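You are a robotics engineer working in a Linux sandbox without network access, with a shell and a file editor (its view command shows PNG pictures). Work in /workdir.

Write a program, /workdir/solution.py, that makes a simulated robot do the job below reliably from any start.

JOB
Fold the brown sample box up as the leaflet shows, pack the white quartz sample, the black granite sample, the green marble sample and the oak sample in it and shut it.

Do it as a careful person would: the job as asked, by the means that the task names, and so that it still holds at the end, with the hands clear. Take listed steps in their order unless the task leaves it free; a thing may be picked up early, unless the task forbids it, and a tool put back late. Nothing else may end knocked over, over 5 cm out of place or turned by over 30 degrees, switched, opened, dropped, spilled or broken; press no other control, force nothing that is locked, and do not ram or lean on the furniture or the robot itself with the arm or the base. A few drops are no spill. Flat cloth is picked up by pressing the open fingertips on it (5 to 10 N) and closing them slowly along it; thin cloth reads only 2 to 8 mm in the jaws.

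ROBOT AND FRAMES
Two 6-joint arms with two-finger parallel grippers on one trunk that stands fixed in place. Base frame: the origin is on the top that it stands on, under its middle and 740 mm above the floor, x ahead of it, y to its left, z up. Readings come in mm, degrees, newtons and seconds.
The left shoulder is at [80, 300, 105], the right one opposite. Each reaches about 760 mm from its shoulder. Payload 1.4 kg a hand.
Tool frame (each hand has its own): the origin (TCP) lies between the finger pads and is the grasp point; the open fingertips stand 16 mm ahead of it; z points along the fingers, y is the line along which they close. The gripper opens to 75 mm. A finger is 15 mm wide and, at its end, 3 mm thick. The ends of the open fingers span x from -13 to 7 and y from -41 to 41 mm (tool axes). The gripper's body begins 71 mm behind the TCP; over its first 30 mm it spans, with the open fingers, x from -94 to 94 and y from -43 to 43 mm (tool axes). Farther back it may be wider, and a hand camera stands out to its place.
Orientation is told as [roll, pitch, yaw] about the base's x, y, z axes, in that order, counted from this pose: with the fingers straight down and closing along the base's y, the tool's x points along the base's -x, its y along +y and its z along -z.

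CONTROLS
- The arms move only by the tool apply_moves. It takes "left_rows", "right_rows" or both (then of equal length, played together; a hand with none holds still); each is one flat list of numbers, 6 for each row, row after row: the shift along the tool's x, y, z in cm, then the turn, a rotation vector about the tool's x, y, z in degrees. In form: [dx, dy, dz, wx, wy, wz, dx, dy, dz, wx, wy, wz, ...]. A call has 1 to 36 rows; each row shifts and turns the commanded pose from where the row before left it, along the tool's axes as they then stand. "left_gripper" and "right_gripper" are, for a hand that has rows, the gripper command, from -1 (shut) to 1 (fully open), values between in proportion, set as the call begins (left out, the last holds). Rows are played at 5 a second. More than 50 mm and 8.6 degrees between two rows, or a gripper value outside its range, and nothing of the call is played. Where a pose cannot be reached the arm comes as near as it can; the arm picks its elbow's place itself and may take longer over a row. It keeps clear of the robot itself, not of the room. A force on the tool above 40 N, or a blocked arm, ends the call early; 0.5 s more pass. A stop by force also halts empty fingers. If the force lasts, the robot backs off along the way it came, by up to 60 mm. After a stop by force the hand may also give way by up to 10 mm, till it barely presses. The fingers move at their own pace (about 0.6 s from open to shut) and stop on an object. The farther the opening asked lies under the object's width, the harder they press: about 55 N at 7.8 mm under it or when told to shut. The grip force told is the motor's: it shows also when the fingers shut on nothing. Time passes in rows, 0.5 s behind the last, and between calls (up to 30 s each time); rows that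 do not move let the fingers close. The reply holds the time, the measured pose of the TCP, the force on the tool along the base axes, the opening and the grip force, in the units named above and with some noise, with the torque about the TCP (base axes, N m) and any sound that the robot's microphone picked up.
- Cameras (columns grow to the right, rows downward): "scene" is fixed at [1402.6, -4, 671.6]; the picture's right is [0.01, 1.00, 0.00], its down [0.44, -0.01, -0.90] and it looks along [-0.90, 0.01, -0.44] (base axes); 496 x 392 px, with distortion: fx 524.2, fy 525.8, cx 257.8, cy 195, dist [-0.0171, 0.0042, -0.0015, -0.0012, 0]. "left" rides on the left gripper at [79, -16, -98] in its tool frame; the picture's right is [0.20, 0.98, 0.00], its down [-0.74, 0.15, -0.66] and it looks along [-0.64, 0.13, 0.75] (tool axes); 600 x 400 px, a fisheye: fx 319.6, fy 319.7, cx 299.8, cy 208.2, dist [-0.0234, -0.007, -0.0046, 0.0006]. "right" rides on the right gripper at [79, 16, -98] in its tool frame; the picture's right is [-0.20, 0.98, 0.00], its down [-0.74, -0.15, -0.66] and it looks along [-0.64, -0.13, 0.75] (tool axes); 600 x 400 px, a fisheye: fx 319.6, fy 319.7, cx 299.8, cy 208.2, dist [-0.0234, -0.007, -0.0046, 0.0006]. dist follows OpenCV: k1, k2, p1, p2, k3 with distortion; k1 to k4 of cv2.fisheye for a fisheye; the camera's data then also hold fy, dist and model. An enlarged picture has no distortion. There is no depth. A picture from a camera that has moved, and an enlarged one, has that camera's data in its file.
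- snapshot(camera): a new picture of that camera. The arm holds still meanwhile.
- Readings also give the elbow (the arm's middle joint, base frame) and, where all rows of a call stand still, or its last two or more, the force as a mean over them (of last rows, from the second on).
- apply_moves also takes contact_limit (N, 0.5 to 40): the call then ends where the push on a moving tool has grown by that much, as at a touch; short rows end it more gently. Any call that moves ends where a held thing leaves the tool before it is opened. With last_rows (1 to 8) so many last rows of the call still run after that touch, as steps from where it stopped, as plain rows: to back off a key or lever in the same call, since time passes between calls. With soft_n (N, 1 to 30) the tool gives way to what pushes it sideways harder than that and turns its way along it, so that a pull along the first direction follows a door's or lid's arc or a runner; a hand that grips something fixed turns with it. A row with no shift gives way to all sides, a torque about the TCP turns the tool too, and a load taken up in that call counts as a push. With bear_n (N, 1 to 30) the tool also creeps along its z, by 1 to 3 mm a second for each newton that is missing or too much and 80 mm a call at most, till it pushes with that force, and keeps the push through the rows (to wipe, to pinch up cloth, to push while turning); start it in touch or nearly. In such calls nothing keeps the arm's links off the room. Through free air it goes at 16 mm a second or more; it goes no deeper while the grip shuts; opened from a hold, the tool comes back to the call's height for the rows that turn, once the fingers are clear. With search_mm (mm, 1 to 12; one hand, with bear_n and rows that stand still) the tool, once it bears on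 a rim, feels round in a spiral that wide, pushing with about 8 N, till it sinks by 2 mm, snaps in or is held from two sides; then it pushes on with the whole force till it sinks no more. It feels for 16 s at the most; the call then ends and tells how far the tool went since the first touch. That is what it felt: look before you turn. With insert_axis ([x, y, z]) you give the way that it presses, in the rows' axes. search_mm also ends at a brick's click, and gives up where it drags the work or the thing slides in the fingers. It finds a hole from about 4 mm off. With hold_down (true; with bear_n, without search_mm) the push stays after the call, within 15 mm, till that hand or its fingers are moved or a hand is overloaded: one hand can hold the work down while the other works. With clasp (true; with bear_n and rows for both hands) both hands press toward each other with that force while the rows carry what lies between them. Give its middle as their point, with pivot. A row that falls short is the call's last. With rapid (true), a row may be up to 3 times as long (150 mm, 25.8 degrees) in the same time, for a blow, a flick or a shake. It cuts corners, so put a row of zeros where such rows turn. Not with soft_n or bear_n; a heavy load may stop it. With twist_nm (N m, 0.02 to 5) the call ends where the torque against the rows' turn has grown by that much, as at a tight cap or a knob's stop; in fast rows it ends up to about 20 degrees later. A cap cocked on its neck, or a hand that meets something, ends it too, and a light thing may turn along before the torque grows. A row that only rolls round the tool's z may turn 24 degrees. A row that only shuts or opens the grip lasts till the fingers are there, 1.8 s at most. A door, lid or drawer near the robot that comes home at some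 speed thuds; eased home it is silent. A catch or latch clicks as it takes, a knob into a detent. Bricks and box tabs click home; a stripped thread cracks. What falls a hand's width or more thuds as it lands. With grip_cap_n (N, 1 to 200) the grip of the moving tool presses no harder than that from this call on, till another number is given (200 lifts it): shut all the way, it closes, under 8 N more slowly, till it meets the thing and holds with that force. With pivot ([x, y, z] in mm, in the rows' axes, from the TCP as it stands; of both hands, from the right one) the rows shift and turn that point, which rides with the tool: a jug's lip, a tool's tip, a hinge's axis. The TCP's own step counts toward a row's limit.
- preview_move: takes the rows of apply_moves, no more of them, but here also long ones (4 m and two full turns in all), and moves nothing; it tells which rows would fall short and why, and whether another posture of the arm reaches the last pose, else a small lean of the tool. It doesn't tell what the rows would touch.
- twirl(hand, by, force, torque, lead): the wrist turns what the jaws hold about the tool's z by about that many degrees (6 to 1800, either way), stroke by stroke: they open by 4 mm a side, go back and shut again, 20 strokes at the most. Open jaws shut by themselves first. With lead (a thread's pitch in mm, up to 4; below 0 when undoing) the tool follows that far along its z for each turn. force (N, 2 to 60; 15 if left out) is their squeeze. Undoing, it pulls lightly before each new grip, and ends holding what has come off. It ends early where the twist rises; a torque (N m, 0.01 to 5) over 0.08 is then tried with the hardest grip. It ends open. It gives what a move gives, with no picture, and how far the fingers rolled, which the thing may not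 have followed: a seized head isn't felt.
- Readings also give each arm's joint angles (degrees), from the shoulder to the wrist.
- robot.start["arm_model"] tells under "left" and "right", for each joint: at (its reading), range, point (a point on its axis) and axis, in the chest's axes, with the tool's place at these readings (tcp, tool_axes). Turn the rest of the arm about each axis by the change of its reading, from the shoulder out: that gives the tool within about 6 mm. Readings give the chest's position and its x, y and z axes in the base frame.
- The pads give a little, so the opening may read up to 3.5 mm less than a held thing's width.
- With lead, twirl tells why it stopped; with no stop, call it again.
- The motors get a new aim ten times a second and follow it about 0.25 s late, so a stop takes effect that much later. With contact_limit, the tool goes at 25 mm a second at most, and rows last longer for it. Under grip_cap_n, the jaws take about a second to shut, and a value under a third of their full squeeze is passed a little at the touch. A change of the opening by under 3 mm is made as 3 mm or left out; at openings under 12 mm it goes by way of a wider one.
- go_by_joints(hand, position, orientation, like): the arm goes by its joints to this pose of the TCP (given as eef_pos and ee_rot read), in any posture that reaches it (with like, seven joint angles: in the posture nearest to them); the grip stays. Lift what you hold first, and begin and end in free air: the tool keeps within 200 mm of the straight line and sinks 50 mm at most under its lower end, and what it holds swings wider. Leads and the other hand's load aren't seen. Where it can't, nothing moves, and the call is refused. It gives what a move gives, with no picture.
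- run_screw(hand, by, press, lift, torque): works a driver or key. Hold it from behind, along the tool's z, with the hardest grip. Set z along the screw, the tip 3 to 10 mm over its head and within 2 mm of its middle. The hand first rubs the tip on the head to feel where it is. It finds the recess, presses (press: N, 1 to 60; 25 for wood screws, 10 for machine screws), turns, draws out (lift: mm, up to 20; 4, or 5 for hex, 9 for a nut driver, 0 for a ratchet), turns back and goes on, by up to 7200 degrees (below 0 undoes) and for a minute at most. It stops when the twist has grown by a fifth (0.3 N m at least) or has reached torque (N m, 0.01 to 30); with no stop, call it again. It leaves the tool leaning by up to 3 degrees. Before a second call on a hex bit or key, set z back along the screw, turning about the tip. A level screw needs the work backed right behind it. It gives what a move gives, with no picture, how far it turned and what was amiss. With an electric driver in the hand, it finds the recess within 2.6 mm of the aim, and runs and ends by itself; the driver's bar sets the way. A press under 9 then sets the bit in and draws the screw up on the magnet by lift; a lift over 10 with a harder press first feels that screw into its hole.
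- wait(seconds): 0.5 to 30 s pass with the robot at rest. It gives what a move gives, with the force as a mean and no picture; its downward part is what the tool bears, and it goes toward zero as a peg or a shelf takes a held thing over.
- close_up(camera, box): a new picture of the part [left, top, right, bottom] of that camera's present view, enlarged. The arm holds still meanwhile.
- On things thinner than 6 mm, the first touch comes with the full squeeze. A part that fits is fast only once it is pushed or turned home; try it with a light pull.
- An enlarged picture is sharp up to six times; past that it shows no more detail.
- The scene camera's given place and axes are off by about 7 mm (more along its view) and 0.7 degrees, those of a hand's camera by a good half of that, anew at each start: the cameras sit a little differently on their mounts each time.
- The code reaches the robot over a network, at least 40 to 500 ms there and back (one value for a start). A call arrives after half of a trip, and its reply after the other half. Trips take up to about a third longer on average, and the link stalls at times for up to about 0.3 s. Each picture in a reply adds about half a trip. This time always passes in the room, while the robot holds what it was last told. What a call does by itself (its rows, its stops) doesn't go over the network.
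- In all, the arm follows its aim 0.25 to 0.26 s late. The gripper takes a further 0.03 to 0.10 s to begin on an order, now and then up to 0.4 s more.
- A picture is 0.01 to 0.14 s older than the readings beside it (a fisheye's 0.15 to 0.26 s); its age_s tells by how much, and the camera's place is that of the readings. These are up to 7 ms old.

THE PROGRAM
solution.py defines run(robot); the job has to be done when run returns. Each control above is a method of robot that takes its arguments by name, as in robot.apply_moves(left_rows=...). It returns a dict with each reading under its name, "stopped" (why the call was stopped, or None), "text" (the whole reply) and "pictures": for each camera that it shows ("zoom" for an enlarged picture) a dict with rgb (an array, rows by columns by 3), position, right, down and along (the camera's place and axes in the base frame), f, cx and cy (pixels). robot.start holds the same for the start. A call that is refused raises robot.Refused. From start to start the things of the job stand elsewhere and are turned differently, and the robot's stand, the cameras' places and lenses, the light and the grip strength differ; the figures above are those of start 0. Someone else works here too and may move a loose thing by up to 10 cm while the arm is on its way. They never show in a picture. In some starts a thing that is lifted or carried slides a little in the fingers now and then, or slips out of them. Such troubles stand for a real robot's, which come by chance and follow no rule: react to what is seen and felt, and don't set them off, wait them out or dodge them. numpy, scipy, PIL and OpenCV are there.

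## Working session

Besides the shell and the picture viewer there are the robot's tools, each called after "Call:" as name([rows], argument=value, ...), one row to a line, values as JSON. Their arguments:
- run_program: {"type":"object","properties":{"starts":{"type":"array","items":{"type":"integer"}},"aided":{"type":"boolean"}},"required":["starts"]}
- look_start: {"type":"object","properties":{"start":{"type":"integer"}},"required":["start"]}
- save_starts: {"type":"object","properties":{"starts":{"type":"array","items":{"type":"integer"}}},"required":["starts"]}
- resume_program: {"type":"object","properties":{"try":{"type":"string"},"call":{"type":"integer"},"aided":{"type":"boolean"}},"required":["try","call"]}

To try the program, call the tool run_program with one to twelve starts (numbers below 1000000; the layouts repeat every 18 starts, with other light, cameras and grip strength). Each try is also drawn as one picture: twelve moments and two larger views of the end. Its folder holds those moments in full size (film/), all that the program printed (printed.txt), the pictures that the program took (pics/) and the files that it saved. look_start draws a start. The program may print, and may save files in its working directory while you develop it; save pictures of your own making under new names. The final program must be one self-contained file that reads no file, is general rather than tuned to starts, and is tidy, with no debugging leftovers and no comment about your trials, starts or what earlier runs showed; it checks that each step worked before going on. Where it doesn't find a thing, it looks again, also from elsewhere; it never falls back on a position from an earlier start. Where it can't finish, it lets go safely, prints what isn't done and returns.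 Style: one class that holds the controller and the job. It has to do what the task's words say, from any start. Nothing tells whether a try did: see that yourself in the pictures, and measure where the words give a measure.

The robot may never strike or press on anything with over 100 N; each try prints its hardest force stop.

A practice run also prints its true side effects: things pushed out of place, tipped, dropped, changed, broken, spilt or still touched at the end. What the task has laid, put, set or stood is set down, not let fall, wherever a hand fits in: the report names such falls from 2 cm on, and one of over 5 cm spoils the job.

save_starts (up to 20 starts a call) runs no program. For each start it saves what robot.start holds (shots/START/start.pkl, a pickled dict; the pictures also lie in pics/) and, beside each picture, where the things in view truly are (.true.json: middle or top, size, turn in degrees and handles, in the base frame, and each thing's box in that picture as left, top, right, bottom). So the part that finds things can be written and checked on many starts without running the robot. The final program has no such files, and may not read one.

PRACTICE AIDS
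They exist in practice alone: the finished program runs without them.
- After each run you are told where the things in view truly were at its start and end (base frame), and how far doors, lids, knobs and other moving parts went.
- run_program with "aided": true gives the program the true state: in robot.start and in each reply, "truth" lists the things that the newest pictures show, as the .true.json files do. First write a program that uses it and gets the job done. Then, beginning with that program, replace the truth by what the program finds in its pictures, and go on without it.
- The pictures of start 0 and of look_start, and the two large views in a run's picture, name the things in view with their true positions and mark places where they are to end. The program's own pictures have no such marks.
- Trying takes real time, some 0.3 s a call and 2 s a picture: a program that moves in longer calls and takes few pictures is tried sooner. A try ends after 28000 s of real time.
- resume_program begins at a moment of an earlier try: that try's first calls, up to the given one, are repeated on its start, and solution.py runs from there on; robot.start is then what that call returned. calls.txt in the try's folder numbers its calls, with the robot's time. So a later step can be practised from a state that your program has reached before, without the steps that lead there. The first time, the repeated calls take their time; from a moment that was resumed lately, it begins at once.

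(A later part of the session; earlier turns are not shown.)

```bash
cd /workdir; cat src/g_fold.py
```

```text
    # -------------------------------------------------------------------------------- working on the box

    def work(self, *aims, mm=30., still=0):
        """Takes the working hand through aims in the box's frame, while the other one holds the box."""
        if self.rehearsal is not None:
            self.rehearsal += aims
            return
        ways = {self.worker: [self.in_room(aim._replace(tip=aim.tip + self.level * UP)) for aim in aims]}
        if self.holding:
            ways[OTHER[self.worker]] = [bearing(self.holding, aim.push) for aim in ways[self.worker]]
        self.move(ways, mm, still)

    def pause(self, seconds):
        if self.rehearsal is None:
            self.call('wait', seconds=seconds)

    def height_reached(self):
        return 0. if self.rehearsal is not None else self.pose(self.worker)[0][2] - self.level

    def land(self, aim):
        """Sets the working hand down on the table. Its heights then count from where it has felt the table."""
        self.work(raised(aim, 20), raised(aim, 8), raised(aim, 2), raised(aim, -5))
        self.level = self.height_reached()

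    def has_sample(self):
        return abs(self.jaws(self.worker) - SAMPLE) < 5

    def hold_lid(self, angle, force):
        if self.rehearsal is None:
            aim = self.in_room(behind_lid(0, 90, angle, push=-force * UP))
            self.holding = aim._replace(axes=self.holding.axes)

    # -------------------------------------------------------------------------------- the manoeuvres
    # They are written in the box's frame. A style is one way to hold the hand for them.

    def riding(self, aim, goal):
        """The aims of a hand that rides along with the box to a goal."""
        way = self.place + shift_to(goal, self.place) * np.linspace(0, 1, 11)[:, None]
        aims = self.in_box(carried(aim, *frame_of(way)))._replace(jaws=np.full(len(way), aim.jaws))
        return [picked(aims, index) for index in range(len(way))]

    def arrive(self, goal, doubts):
        if self.rehearsal is None:
            self.place = np.array(goal)
            self.doubt(PLACE, doubts)

    def drag(self, goal, y, heading, side):
        """Slides the flat blank with the fingertips pressed on it. They slip a little, so they go farther than it is to."""
        touch, shift = Aim(np.array([0, y, CARD]), tool(heading, 20, heading + side)), (goal - self.place) * [1, 1, 0] @ frame_of(self.place)[0]
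        way = shift / (length(shift) + .1)
        end = touch._replace(tip=touch.tip + 1.1 * shift + 6 * way)
        self.work(raised(touch, 75))
        self.work(raised(touch, 20), raised(touch, 6), touch, touch._replace(push=-9 * UP))
        self.work(touch._replace(push=3.5 * way - 9 * UP), end._replace(push=3.5 * way - 9 * UP), mm=8, still=1)
        self.work(end._replace(push=-6 * UP), end, raised(end, 10), raised(end, 75))
        self.arrive(goal, 2 * [5 + length(shift) / 8] + [3])

    def carry(self, goal, wall, way, lean):
        """Slides the box over the table by one of its walls."""
        opened, aims = on_wall(wall, way, lean, 32), self.riding(on_wall(wall, way, lean), goal)
        self.work(raised(opened, 50))
        self.work(opened, mm=15)
        self.work(aims[0], still=3)
        self.work(*aims[1:], mm=15)
        opened = self.riding(opened, goal)[-1]
        self.work(opened, still=2)
        self.work(raised(opened, 50))
        self.arrive(goal, (6, 6, 3))

    def fold_side(self, sign, flip):
        """Bends a side up by a pad's friction on its edge till a fingertip gets under it, then far beyond square."""
        at = across(sign * HALF * EX, sign * EX, flip)
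        if self.angles[f'{NAME[sign]} side'] < 40:
            self.work(at(WALL + 7, 65, 40, 4.5))
            self.land(at(WALL + 7, 0, 40, 4.5))
            self.work(at(WALL + 7, 0, 40, 4.5, (0, -3)), at(WALL - 2, 0, 40, 4.5, (-7, -4)), at(WALL - 4, 0, 40, 4.5, (-15, -6)))
            for angle, lift in ((17, 4.4), (30, 5.3)):
                self.work(swept(at, WALL - 4, angle, 4.5 - angle / 3, 15, lift), mm=4)
            self.work(at(WALL - 4, 13, 40, 0, (-3, 0)), at(WALL + 7, 13, 40, 4.5), at(WALL + 7, -3, 40, 10), mm=7)
            self.work(at(WALL + 7, 0, 40, 10, (0, -2)), at(WALL - 2, 0, 40, 10, (-6, -2)))
            self.work(at(WALL - 4, 0, 40, 10, (-11, -2)))
            for angle, force in ((25, 11), (45, 8), (60, 5)):
                self.work(swept(at, WALL - 4, angle, 10 - angle / 6, force, 5.3), mm=4)
        else:
            self.work(at(45, 80, 16))
            self.work(at(45, 30, 16))
        self.work(at(13, 37, 16, 0, (-5, 0)), at(-10, 36, 16, 4, (-4, -1)), at(-29, 30, 16, 8, (-4.5, -2)), mm=6)
        self.pause(8)
        self.work(at(-26, 40, 16, 8), at(20, 60, 16, 4), at(30, 80, 16))

    def nudge_side(self, sign, flip):
        at = across(sign * HALF * EX, sign * EX, flip)
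        self.work(at(35, 80, 0))
        self.work(at(35, 36, 0), at(6, 36, 0), at(6, 36, 0, 0, (-1, 0)), at(30, 45, 0), at(30, 80, 0), mm=10)

    def fold_ear(self, sign, end):
        """Sweeps an ear round with one finger, pinches it toward its side wall, and sets that wall upright again.
        The finger leans so as to push low down: a push on the ear's top would tip the wall in and jam the ear."""
        crease, out, on = np.array([sign * HALF, end * EAR_CREASE, 0.]), sign * EX, end * EY

        def at(x, y, high=30., jaws=46., lean=0., push=ZERO):
            return by_finger(crease + out * x + on * (y + 6) + high * UP, tool(90 * end, lean, 90 - 90 * sign), jaws, sign * end, push)

        def round_at(angle):
            (c, s), inward, upward = cos_sin(angle), np.clip(angle / 45 - 1, 0, 1), np.clip(angle / 90 - .5, 0, 1)
            return at(7 + 5 * inward - (46 - 6 * inward) * s, (45 - 9 * inward) * c + 1.5, 20 + 10 * upward, 46, 18 - 18 * upward,
                      -1.5 * (out * c + on * s) * np.clip(angle / 30, 0, 1))

        first = min(self.angles[f'{NAME[sign]} {END[end]} ear'] - 32, 40)
        self.work(raised(round_at(first), 58))
        self.work(*map(round_at, np.linspace(first, 135, 12)), mm=9)
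        self.work(at(-22, -38, jaws=24), mm=10, still=2)
        self.work(at(-5, -40, jaws=8)._replace(jaws=5 if end > 0 else 12), mm=10, still=5)
        self.work(at(-26, -25), at(-26, -25, 62), at(-24, -48, 62), at(-24, -48, 36), at(-44, -48, 36), at(-44, -48, 80), mm=12)

    def crease_top(self, flip):
        """Bends the inner wall up by its edge and back over the front wall, which creases the wall's top."""
        at, edge = across(-HALF * EY, -EY, flip), -HALF - FRONT_END
        self.work(at(edge + 7, 65, 40, 4.5))
        self.land(at(edge + 7, 0, 40, 4.5))
        self.work(at(edge + 7, 0, 40, 4.5, (0, -3)), at(edge - 2, 0, 40, 4.5, (-7, -4)), at(edge - 3, 0, 40, 4.5, (-11, -5)))
        for far, high, lean, push in ((95, 14, 2, (-10, 0)), (87, 33, 0, (-7, 0)), (72, 49, 0, (-6.5, -1.5)), (55, 52, -3, (-6, -2.5))):
            self.work(at(far, high, 40, lean, push), mm=4)
        for bend, push in ((95, (-4.5, -3)), (110, (-3.5, -3.5)), (125, (-2.5, -4))):
            self.work(at(*on_strip(12, bend, 35), 8, 0, push), mm=6)
        self.pause(6)
        self.work(at(45, 62, 8), at(85, 70, 8), at(90, 90, 8), mm=12)

    def raise_front(self, flip):
        """Takes the front wall up by the inner wall, which stands on it."""
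        at = across(-HALF * EY, -EY, flip)
        first, bend = self.angles['front wall'], self.angles['wall top'] + self.angles['inner wall']

        def held(wall, strip, jaws=0., force=0.):
            (c, s), (far, high) = cos_sin(wall), 26 * np.array(cos_sin(strip))
            return at(WALL * c + far, WALL * s + high + CARD / 2, jaws, 0, (-force * s, force * c), 0)

        self.work(raised(held(first, first + bend, 44), 50))
        self.work(held(first, first + bend, 44), mm=15)
        self.work(held(first, 90), still=3)
        for angle in np.linspace(first, 90, 7)[1:]:
            self.work(held(angle, 90, 0, 4), mm=8)
        self.pause(5)
        self.work(held(70, 90, 0, 2), held(45, 90), mm=10)
        self.work(held(45, 95, 44), still=2)
        self.work(raised(held(45, 95, 44), 45))

    def lock_front(self, flip):
        """Rolls the inner wall over the ears with one finger, pinches it to the front wall and draws its tabs home."""
        at = across(-HALF * EY + 12 * tool(90 * flip - 90)[:, 0], -EY, flip)
        first, bend = self.angles['front wall'], self.angles['wall top'] + self.angles['inner wall']

        def inner(far, high, jaws=52, push=(0, 0)):
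            return at(far, high, jaws, 0, push, -1)

        def astride(high, jaws, down=0):
            return at(-3.3 - max(jaws - 12, 0) / 2, high, jaws, 0, (0, -down), 0)

        if first < 80 or bend < 150:
            far, high = on_strip(first, bend, 33)
            self.work(inner(far + 25, 110))
            self.work(inner(far + 25, high), mm=15)
            self.work(inner(far, high), mm=8)
            for wall, more, push in ((38, 58, (-1, 0)), (55, 62, (-1, 0)), (70, 66, (-1, -.5)), (85, 72, (-1, -1.5)),
                                     (88, 88, (0, -4)), (88, 104, (0, -5)), (88, 118, (.5, -5))):
                if wall > min(first + 5, 86):
                    self.work(inner(*on_strip(wall, max(more, bend + 5), 37), push=push), mm=6)
            self.work(inner(-36, 30, 46, (0, -7)), mm=5)
            self.work(inner(-30, 26, 38, (0, -7)), mm=5)
        else:
            self.work(astride(85, 38))
        for _ in range(4):
            self.work(astride(22, 24, 4), mm=15, still=1)
            self.work(astride(22, 12, 4), still=2)
            self.work(astride(10, 24, 2), still=2)
            if self.height_reached() < 18:
                break
        else:
            raise RuntimeError('the inner wall does not come down')
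        self.work(astride(8, 18), still=2)
        self.work(astride(8, 12), still=2)
        self.heard = ''
        for self.squeeze in (16, 8, 12, 8, 12):
            self.work(astride(20, 16), still=1)
            self.work(astride(20, 0), still=6)
            self.work(astride(10, 0, 14), mm=4)
            self.work(astride(6, 16), still=2)
            if 'click' in self.heard:
                break
        self.squeeze, top = FULL_GRIP, Aim(np.array([0, 5.5 - HALF, WALL + 2]), tool(90 * flip - 90))
        self.work(astride(8, 26), still=1)
        self.work(astride(80, 26), mm=15)
        self.work(raised(top, 30), still=2)
        self.work(raised(top, 8), top, top._replace(push=-17 * UP), mm=8)
        self.work(raised(top, 5), raised(top, 45))
        if self.rehearsal is None:
            if 'click' not in self.heard:
                raise RuntimeError('the tabs have not clicked home')
            self.locked = True

    def raise_back(self, way, lean):
        """Tips the box back by its front wall. That creases the back wall, which then holds the lid up."""
        grip = partial(on_wall, FRONT, way, lean)
        self.work(raised(grip(36), 50))
        self.work(grip(36), mm=15)
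        self.work(grip(), still=3)
        self.work(*[raised(grip(tilt=tilt), -3) for tilt in range(10, 91, 10)], mm=12)
        self.pause(8)
        self.work(*[raised(grip(tilt=tilt), -1) for tilt in range(75, -1, -15)], mm=15)
        self.work(grip(36), still=2)
        self.work(raised(grip(36), 50))

    def roll_wing(self, sign, slant):
        """Takes a wing of the raised lid between the fingers and rolls it up."""
        back, lid = self.angles['back wall'], self.angles['lid']
        high, (c_slant, s_slant) = max(back, 44 - lid), cos_sin(slant)

        def at(back, angle, jaws=0., twist=0.):
            (origin, along, inward), (c, s) = on_lid(back, lid), cos_sin(angle)
            out = sign * EX * c + inward * s
            return Aim(origin + along * (226 - LID_CREASE) + sign * WING_CREASE * EX + 23 * out,
                       fingers(-along * c_slant - out * s_slant, -out), jaws, ZERO, -sign * twist * along)

        first = np.clip(self.angles[f'{NAME[sign]} lid wing'], 0, 60)
        self.work(drawn_back(at(back, first, 40), 55))
        self.work(at(back, first, 40), mm=15)
        self.work(at(back, first), still=3)
        self.work(at(high, first), *[at(high, angle, twist=.15) for angle in np.linspace(first, 130, 7)[1:]])
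        self.pause(3)
        self.work(at(high, 110), at(high, 90), at(back, 76))
        self.work(at(back, 76, 24), still=2)
        self.work(drawn_back(at(back, 76, 24), 55))

    def roll_flap(self, way, slant):
        """Rolls the lid's flap up. It is left short of square: its spring is what keeps the lid shut."""
        back, lid, (c_slant, s_slant) = self.angles['back wall'], self.angles['lid'], cos_sin(slant)

        def at(back, angle, jaws=0., twist=0.):
            (origin, along, inward), (c, s) = on_lid(back, lid), cos_sin(angle)
            out = along * c + inward * s
            return Aim(origin + along * (FLAP_CREASE - LID_CREASE) + 14 * out - 5 * way * EX,
                       fingers(-out * c_slant - way * EX * s_slant, -way * EX), jaws, ZERO, twist * EX)

        first = np.clip(self.angles['lid flap'], 0, 45)
        self.work(drawn_back(at(back, first, 40), 55))
        self.work(at(back, first, 40), mm=15)
        self.work(at(back, first), still=3)
        self.work(*[at(back + t * (4 - lid - back), first + t * (112 - first), twist=.15) for t in np.linspace(0, 1, 9)[1:]], mm=15)
        self.pause(8)
        self.work(at(9 - lid, 85), at(20 - lid, 65))
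        self.work(at(20 - lid, 60, 44), still=2)
        self.work(drawn_back(at(24 - lid, 58, 44), 55))

    def press_wing(self, sign, heading, lean):
        """Presses a wing flat onto the lid, so that it springs back to a little more than square."""
        axes = tool(heading, lean, 90 - 90 * sign)

        def at(far, high, inward=0., down=0.):
            return Aim(np.array([sign * (WING_CREASE + far), 205, high]), axes, 0., np.array([-sign * inward, 0, -down]))

        self.work(at(40, 75))
        self.work(at(40, 22))
        self.work(at(10, 25, 1), at(-5, 27, 4), at(-20, 23, 4, 1), mm=7, still=2)
        self.work(at(-26, 15, 3, 3), at(-27, 7, 1, 6), mm=5)
        self.pause(2)
        self.work(at(-15, 30), at(10, 75), mm=12)

    def set_down(self, held):
        """Sets the sample down, and lets go of it once it has felt that the sample stands."""
        held = held._replace(jaws=0.)
        self.work(raised(held, 62))
        self.work(raised(held, 22), raised(held, 8), raised(held, 3), raised(held, -1.5), mm=15)
        if self.rehearsal is None:
            if not self.has_sample() or self.height_reached() > held.tip[2] + 16:
                raise RuntimeError('the sample does not stand in its place')
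            self.carrying = None
        self.work(held._replace(jaws=54), still=2)
        self.work(raised(held, 70)._replace(jaws=54))

    def put_in(self, slot, heading, lean):
        self.set_down(Aim(np.array([*slot, CARD + GRIP_HEIGHT]), tool(heading, lean, heading + 180)))

    def fold_lid(self, heading):
        """Creases the lid. That takes a push which would slide the box, unless the other hand holds it."""
        way = lid_way(heading, self.angles, 48)
        self.work(way[0])
        self.work(*way[1:8], mm=20)
        self.work(*way[8:], mm=12)
        self.pause(2)
        self.work(behind_lid(heading, 90, 20), behind_lid(heading, 65, 20, 118), behind_lid(heading, 45, 15, 130, 25),
                  behind_lid(heading, 45, 15, 170, 45), mm=20)

    def shut_lid(self, heading, toward_front, x):
        """Bends the flap in while the other hand, which holds the lid ajar, lowers it."""
        axes = tool(heading, 50, toward_front)

        def at(lid, angle, far, force=0., off=0.):
            (origin, along, inward), (c, s) = on_lid(90, lid), cos_sin(angle)
            out, into = along * c + inward * s, inward * c - along * s
            return Aim(origin + along * (FLAP_CREASE - LID_CREASE) + far * out - (4 + off) * into + x * EX, axes, 0., force * into)

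        self.work(at(70, 60, 28, off=25))
        self.work(at(70, 60, 28), at(70, 80, 28, 2), at(70, 106, 28, 3.5), mm=8)
        self.hold_lid(78, 2)
        self.work(at(78, 104, 22, 4), mm=6)
        self.hold_lid(80, 2)
        self.work(at(78, 104, 16, off=30), mm=10)
        self.hold_lid(86, 3)
        self.work(raised(drawn_back(at(78, 104, 16, off=30), 30), 20))

    def press_lid(self, flip):
        """Presses with one finger on the lid and one on the front wall, which leaves the lid flush."""
        at = across(-HALF * EY, -EY, flip)
        self.work(at(-2, 100, 24))
        self.work(at(-2, 62, 24), at(-2, WALL + 3, 24), at(-2, WALL + 1, 24, 0, (0, -5)), mm=8)
        self.work(at(-2, 60, 24), at(-2, 100, 24))
```

```bash
cd /workdir; cat src/f_plan.py
```

```text
    # -------------------------------------------------------------------------------- finding room

    def in_room(self, aim):
        return carried(aim, *frame_of(self.place))

    def in_box(self, aim):
        axes, origin = frame_of(self.place)
        return carried(aim, axes.T, -origin @ axes)

    def gap_to_things(self, middles):
        """An arm's least gap to the robot and to what stands on the table, but for the box."""
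        tips = middles[..., FIRST_FINGER:FIRST_FINGER + 2, :]
        gaps = [gap_to_robot(middles), gap_to_table(middles), np.where(tips[..., 2] < 16, looked_up(self.to_void, tips), 999).min(-1)]
        for field, height in ((self.to_thing, LOW_THINGS), (self.to_tall, TALL_THINGS)):
            aside, above = looked_up(field, middles[..., 2:, :]), middles[..., 2:, 2] - height
            gaps.append((np.hypot(aside.clip(0), above.clip(0)) + np.maximum(aside, above).clip(max=0) - RADII[2:]).min(-1))
        return np.min(gaps, 0)

    def gap_to_all(self, middles):
        axes, origin = frame_of(self.place)
        return np.minimum(self.gap_to_things(middles), gap_to_box((middles[..., 2:, :] - origin) @ axes, RADII[2:], self.angles))

    def gap_round_box(self, places, angles, creases=()):
        """The box's least gap, at each of these places, to things and to the table's edge; and that to the robot's
        mounts of the card that stands up or hangs on these creases."""
        flat, points = card_points(angles)
        axes, origin = frame_of(places)
        placed = origin[:, None] + points @ np.swapaxes(axes, 1, 2)
        borne = length(flat[:, :2] - [0, 10]) < 120
        high = placed[:, (points[:, 2] > 5) | [hangs_on(name, creases) for name in POINT_OWNERS], None, :2]
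        return np.min([np.where(points[:, 2] < LOW_THINGS + 20, looked_up(self.to_thing, placed), looked_up(self.to_tall, placed)).min(1),
                       looked_up(self.to_void, placed[:, borne]).min(1),
                       (length(high - MOUNTS[:, :2]) - MOUNTS[:, 2]).min((1, 2), initial=999)], 0)

    def ways_to(self, hand, goal):
        """Joint paths [way, step, joint] from a hand's aim to a goal, what each costs, and the arm's balls."""
        first, last, rest = (joints_for(hand, aim) for aim in (self.aim[hand], goal, REST[hand]))
        middle, swing = (first + last) / 2, np.arange(6) == 0
        paths, costs = [], []
        for via, rise in product((middle, np.where(swing, first, last), np.where(swing, last, first), rest), (0, 7, 15, 26, 40)):
            lift = np.array([0, -rise, 0, 0, 0, 0])
            corners = np.array([first, first + lift, via + lift, last + lift, last])
            covered = np.r_[0, np.cumsum(length(np.diff(corners, axis=0)) + 1e-3)]
            paths.append(np.stack([np.interp(np.linspace(0, covered[-1], 121), covered, joint) for joint in corners.T], 1))
            costs.append(covered[-1] / 50)
        paths = np.array(paths)
        middles = balls(hand, paths[:, ::4], max(self.jaws(hand), goal.jaws))
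        before_foot = dot(middles[:, :, FIRST_HAND - 1] - FOOT[hand], toward(paths[:, ::4, 0]))
        gaps = np.minimum(self.gap_to_all(middles), before_foot - 20)
        tips = middles[:, :, FIRST_FINGER]
        wanted = np.min([gaps[:, end] + length(tips - tips[:, end]) / 5 for end in ([0], [-1])], 0).clip(max=22)
        return paths, np.array(costs) + (wanted - gaps).max(1).clip(0), middles

    def travel(self, goals):
        """Takes hands through free air to their aims, by the shortest of some ways that keep clear of everything.
        Tells whether there was one."""
        options, goals = {}, {hand: goal for hand, goal in goals.items() if length(goal.tip - self.aim[hand].tip) > .1}
        if not goals:
            return True
        for hand in HANDS:
            if hand in goals:
                options[hand] = self.ways_to(hand, goals[hand])
            else:
                options[hand] = None, np.zeros(1), bulk(hand, self.aim[hand])[2][None, None]
        (_, left_costs, left), (_, right_costs, right) = options.values()
        gaps = np.array([gap_between_arms(way, right) for way in left])
        wanted = np.minimum(gaps[0, 0, [0, -1]].min() - 1, 15)
        costs = left_costs[:, None] + right_costs + 4 * (wanted - gaps.min(-1)).clip(0)
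        if not costs.min() < 45:
            return False
        chosen = dict(zip(HANDS, np.unravel_index(costs.argmin(), costs.shape)))
        poses = {hand: forward(hand, options[hand][0][chosen[hand]]) for hand in goals}
        rows = np.max([np.maximum(length(np.diff(tips, axis=0)) / 42, length(turn_of(np.swapaxes(axes[1:], 1, 2) @ axes[:-1])) / 7)
                       for tips, axes in poses.values()], 0).cumsum()
        picks = np.searchsorted(rows, np.linspace(0, rows[-1], 2 + int(rows[-1]))[1:-1]).tolist() + [119]
        self.move({hand: [Aim(tips[k + 1], axes[k + 1], goals[hand].jaws) for k in picks[:-1]] + [goals[hand]]
                   for hand, (tips, axes) in poses.items()}, mm=50, still=2)
        return True

    def go_to(self, goals):
        """Takes hands to their aims. One that has none, and does not hold the box, goes to its rest."""
        rests = {hand: REST[hand]._replace(jaws=self.aim[hand].jaws) for hand in HANDS if not self.holding or hand == self.worker}
        if not self.travel({**rests, **goals}):
            for hand in 2 * list(rests):
                self.travel({hand: rests[hand]})
            if not self.travel(goals):
                raise RuntimeError('there is no free way for the hands')

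    def rehearse(self, step, angles):
        """The aims [style, aim] that a step's manoeuvre would go through, and the ways to hold the box for it."""
        present, self.angles, aims = self.angles, angles, {}
        for hand, styles in step.styles.items():
            ways = []
            for style in styles:
                self.rehearsal = []
                step.script(*style)
                ways.append(stacked(self.rehearsal))
            aims[hand] = stacked(ways)
        self.angles, self.rehearsal = present, None
        return Plan(step, angles, aims, step.holds and step.holds(angles))

    def room_of(self, hand, ways, place):
        """The room that a hand has along each of these ways in the box's frame, and its balls as asked for."""
        ways = carried(ways, *frame_of(place))
        room = 3 * spare(joints_for(hand, ways)).min(-1)
        near = np.flatnonzero(room > -15)
        reach, standing, asked = bulk(hand, picked(ways, near))
        room[near] = np.min([3 * reach, self.gap_to_things(standing), gap_to_robot(asked, 10)], 0).min(-1, initial=AMPLE)
        return room, dict(zip(near, np.stack([standing, asked], 1)))

    def choose(self, plan, place):
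        """The hand, the style and the hold that leave the most room for a step with the box at this place."""
        best = Choice(-15., None, None, None, None)
        for hand, aims in plan.aims.items():
            rooms, bulks = self.room_of(hand, aims, place)
            if plan.holds and rooms.max() > best.room:
                push = max(aims.push[0] * [1, 1, 0], key=length)
                holds = bearing(plan.holds, push)
                hold_rooms, hold_bulks = self.room_of(OTHER[hand], holds, place)
            for style in np.argsort(-rooms)[:3]:
                room, hold = rooms[style], None
                if plan.holds and room > best.room:
                    good = np.flatnonzero(hold_rooms > max(best.room, min(room, hold_rooms.max()) - 20))
                    if not len(good):
                        continue
                    held = np.array([hold_bulks[index][:, -1:] for index in good])
                    close = np.argsort(length(bulks[style][1, :, FIRST_HAND] - held[:, 1, 0, FIRST_HAND].mean(0)))[:12:2]
                    gaps = np.minimum(gap_between_arms(bulks[style][:, close], held).min((1, 2)), hold_rooms[good])
                    hold = good[gaps.argmax()]
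                    room = min(room, gaps.max(), gap_between_arms(bulks[style][:, None], hold_bulks[hold][:, -1:]).min())
                if room > best.room:
                    best = Choice(room, hand, plan.step.styles[hand][style], picked(aims, style), plan.holds and picked(plan.holds, hold))
        return best

    def room_for(self, plan, place):
        return min(self.choose(plan, place).room, self.gap_round_box(place[None], plan.angles, plan.step.result)[0])

    def reach_at(self, places, plan, moments=6):
        """A quick upper bound of the room that a step has at each of these places."""
        axes, origin = frame_of(places[:, None])
        best = np.full(len(places), -99.)
        for hand, aims in plan.aims.items():
            for style in range(len(aims.tip)):
                rooms = np.full(len(places), AMPLE)
                for moment in np.linspace(0, aims.tip.shape[1] - 1, moments).astype(int):
                    left = rooms > best.clip(0)
                    aim = carried(picked(aims, (style, moment)), axes[left, 0], origin[left, 0])
                    rooms[left] = np.minimum(rooms[left], 3 * spare(joints_for(hand, aim)))
                best = np.maximum(best, np.where(rooms > 0, rooms, -99))
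        return best

    def handles(self):
        """The walls by which the box can be taken."""
        return [FRONT] if self.locked else [90 - 90 * sign for sign, name in NAME.items() if self.angles[f'{name} side'] > 55]

    def moving_plan(self, goal):
        if self.handles():
            script, styles = self.carry, list(product(self.handles(), (1, -1), (0, 20, 35, 50) if self.locked else (0, 12, 25)))
        else:
            script, styles = self.drag, list(product((0, 170), range(0, 360, 45), (90, -90)))
        return self.rehearse(Step('move the box', partial(script, goal), dict.fromkeys(HANDS, styles), None, {}), self.angles)

    def slides_freely(self, goal):
        gaps = self.gap_round_box(self.place + shift_to(goal, self.place) * np.linspace(0, 1, 25)[:, None], self.angles)
        return gaps.min() > min(gaps[0] - 6, 0)

    def places_in_reach(self):
        """Where the box can be slid to, and how many steps of the grid each place is away. Flat card cannot be turned."""
        places = PLACES if self.handles() else PLACES[:, :, :1] * [1, 1, 0] + self.place[2] * UP
        listed = places.reshape(-1, 3)
        free = self.gap_round_box(listed, self.angles).reshape(places.shape[:3]) > 7
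        free[free] = self.reach_at(places[free], self.moving_plan(self.place), 1) > 15
        steps = np.where(free, apart(places, self.place) / 20, 999)
        seeds = [index for index in np.argsort(steps, None)[:60] if self.slides_freely(listed[index])]
        steps.flat[np.setdiff1d(np.arange(steps.size), seeds)] = 999
        stride = length(np.indices((3, 3, 3)).T - 1.)
        for _ in range(70):
            steps = np.where(free, ndimage.grey_erosion(np.pad(steps, [(0, 0), (0, 0), (1, 1)], 'wrap'), structure=-stride)[..., 1:-1], 999)
        return places[steps < 999], steps[steps < 999]

    def find_place(self, plans):
        """A place for the box that serves the first of these steps and as many of those after it as can be, and its merit."""
        (places, steps), bounds, shortlists = self.places_in_reach(), AMPLE, []
        for plan in plans:
            bounds = np.minimum(bounds, self.gap_round_box(places, plan.angles, plan.step.result))
            places, steps, bounds = places[bounds > 0], steps[bounds > 0], bounds[bounds > 0]
            bounds = np.minimum(bounds, self.reach_at(places, plan))
            places, steps, bounds = places[bounds > 0], steps[bounds > 0], bounds[bounds > 0]
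            if not len(places):
                break
            shortlists.append((places, bounds, 2 * len(shortlists) - steps / (8 if self.handles() else 1.5)))
        best, found = -99, None
        for count, (places, bounds, merits) in reversed(list(enumerate(shortlists, 1))):
            order, hopes = list(plans[:count]), bounds.clip(max=ENOUGH + 4) + merits
            for _ in range(150 if count > 1 else 400):
                hopes[bounds.clip(max=ENOUGH) + merits < best + .5] = -99
                index = hopes.argmax()
                if hopes[index] <= -99:
                    break
                room, least = min(bounds[index], ENOUGH), max(best - merits[index], LEAST)
                for turn, plan in enumerate(order):
                    room = min(room, self.choose(plan, places[index]).room)
                    if room <= least:
                        order.insert(0, order.pop(turn))
                        break
                else:
                    best, found = room + merits[index], places[index]
                hopes -= (ENOUGH - room) / 2 * np.exp(-(apart(places, places[index]) / 50) ** 2)
                hopes[index] = -99
        return found, best

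    def move_toward(self, goal):
        """A plan that slides the box to a goal, or as far along the way there as one grip allows."""
        (places, steps), way = self.places_in_reach(), [goal if self.handles() else np.r_[goal[:2], self.place[2]]]
        while len(places):
            gaps = apart(places, way[-1])
            before = np.where((gaps > 1) & (gaps < 36), steps + .99 * gaps / 20, 999)
            if before.min() >= steps[gaps < 1].min(initial=998) + .01:
                break
            way.append(places[before.argmin()])
        for least in (ENOUGH, LEAST):
            for stop in way:
                if apart(stop, self.place) > min(30, apart(way[0], self.place) - 1) and self.slides_freely(stop):
                    plan = self.moving_plan(stop)
                    if self.choose(plan, self.place).room >= least:
                        return plan
        raise RuntimeError('no hand can move the box')
```

```bash
cd /workdir; cat src/d_motion.py
```

```text
class BoxPacker:
    """The controller and the job. A step that fails raises RuntimeError."""

    def __init__(self, robot):
        self.robot = robot
        self.reading = robot.start
        self.offset = {camera: np.zeros(6) for camera in ERRORS}
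        self.mount = {hand: ZERO for hand in HANDS}
        self.place, self.angles = np.array([-999., 0, 0]), dict.fromkeys(CREASES, 0.)
        self.doubts = np.diag(FIRST_DOUBTS ** 2)
        self.locked, self.samples, self.packed, self.carrying = False, {}, [], None
        self.lenses, self.tray = {}, np.zeros(CELLS.shape[:2], bool)
        self.to_thing = self.to_tall = self.to_void = np.full(CELLS.shape[:2], 999.)
        self.worker, self.holding, self.level, self.rehearsal = None, None, 0., None
        self.sent = {hand: self.read(hand) for hand in HANDS}
        self.aim = {hand: Aim(*self.sent[hand], 75.) for hand in HANDS}
        self.heard, self.squeeze, self.tries = '', FULL_GRIP, Counter()

    # -------------------------------------------------------------------------------- moving

    def call(self, control, **arguments):
        reply = getattr(self.robot, control)(**arguments)
        if 'left_eef_pos' in reply:
            self.reading = reply
        self.heard += ''.join(line for line in reply['text'].split('\n') if line.startswith('heard'))
        return reply

    def read(self, hand):
        """The fingertips' pose as the motors tell it."""
        axes = Rotation.from_euler('xyz', self.reading[f'{hand}_ee_rot'], degrees=True).as_matrix() @ DOWN
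        return np.array(self.reading[f'{hand}_eef_pos'], float) + axes @ TIP, axes

    def joints(self, hand):
        return inverse(hand, *self.read(hand)) + self.offset[hand]

    def pose(self, hand):
        return forward(hand, self.joints(hand))

    def jaws(self, hand):
        return self.reading[f'{hand}_opening']

    def felt(self, hand):
        """The force that the fingertips exert, from how far the soft joints trail their command."""
        joints = inverse(hand, *self.read(hand))
        torque = STIFFNESS * np.radians(inverse(hand, *self.sent[hand]) - joints)
        weight = np.array([1, 1, 1, 4, 4, 4.])
        return np.linalg.lstsq(levers(hand, joints)[0] * weight[:, None], torque * weight, rcond=None)[0]

    def resync(self, hand):
        """In free air: gives the arm a known command, from which the rows count on."""
        tip, axes = self.read(hand)
        tip = tip + 10 * UP
        with suppress(self.robot.Refused):
            self.call('go_by_joints', hand=hand, position=(tip - axes @ TIP).tolist(),
                      orientation=Rotation.from_matrix(axes @ DOWN).as_euler('xyz', degrees=True).tolist())
            self.sent[hand] = tip, axes
        self.aim[hand] = Aim(*self.pose(hand), self.aim[hand].jaws)

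    def move(self, ways, mm=30., still=0):
        """Takes the hands through their lists of aims together, by at most `mm` a row."""
        steps = {hand: [] for hand in ways}
        for index in range(max(map(len, ways.values()))):
            legs = {hand: (self.aim[hand], way[min(index, len(way) - 1)]) for hand, way in ways.items()}
            turns = {hand: turn_of(a.axes.T @ b.axes) for hand, (a, b) in legs.items()}
            count = int(np.ceil(max(max(length(b.tip - a.tip) / mm, length(turns[hand]) / 8, length(b.push - a.push) / 3.5, .5)
                                    for hand, (a, b) in legs.items())))
            for hand, (a, b) in legs.items():
                steps[hand] += [Aim(a.tip + t * (b.tip - a.tip), a.axes @ turn_by(t * turns[hand]), b.jaws,
                                    a.push + t * (b.push - a.push), a.twist + t * (b.twist - a.twist))
                                for t in np.arange(1, count + 1) / count]
                self.aim[hand] = b
        poses = {}
        for hand, aims in steps.items():
            aims = stacked(aims + aims[-1:] * still)
            joints = joints_for(hand, aims)
            if spare(joints).min() < -8:
                self.aim.update({hand: Aim(*self.pose(hand), self.jaws(hand)) for hand in ways})
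                raise RuntimeError(f'the {hand} hand does not reach')
            asked = bent(hand, joints, aims.push, aims.twist) - self.offset[hand]
            poses[hand] = list(zip(*forward(hand, np.clip(asked, LOW + 1, HIGH - 1))))
        self.play(poses)

    def play(self, poses):
        """Sends poses as rows. The jaws get the opening of the hands' last aims."""
        index, count = 0, len(next(iter(poses.values())))
        while index < count:
            rows, reached = {hand: [] for hand in poses}, []
            while index < count and len(reached) < 36:
                shifts, turns = {}, {}
                for hand in poses:
                    (tip, axes), (next_tip, next_axes) = self.sent[hand], poses[hand][index]
                    shifts[hand] = (next_tip - next_axes @ TIP - tip + axes @ TIP) @ axes
                    turns[hand] = turn_of(axes.T @ next_axes)
                parts = 1 + int(max(max(length(shifts[hand]) / 49, length(turns[hand]) / 8.5) for hand in poses))
                for hand in poses:
                    tip, axes = self.sent[hand]
                    rows[hand] += [*(shifts[hand] / parts / 10), *(turns[hand] / parts)]
                    next_axes = axes @ turn_by(turns[hand] / parts)
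                    self.sent[hand] = tip + axes @ shifts[hand] / parts + (next_axes - axes) @ TIP, next_axes
                reached.append(index)
                index += parts == 1
            reply = self.call('apply_moves', grip_cap_n=self.squeeze,
                              **{f'{hand}_rows': np.round(rows[hand], 4).tolist() for hand in poses},
                              **{f'{hand}_gripper': float(np.clip(self.aim[hand].jaws / 37.5 - 1, -1, 1)) for hand in poses})
            trouble = reply['stopped'] or 'short by' in reply['text'] and 'a move fell short'
            if trouble:
                self.sent = {hand: self.read(hand) for hand in HANDS}
                if 'left the tool' not in trouble or self.carrying:
                    self.aim = {hand: Aim(*self.pose(hand), self.aim[hand].jaws) for hand in HANDS}
                    raise RuntimeError(trouble)
                index = reached[int(re.search(r'row (\d+)|$', trouble).group(1) or len(reached)) - 1]
```

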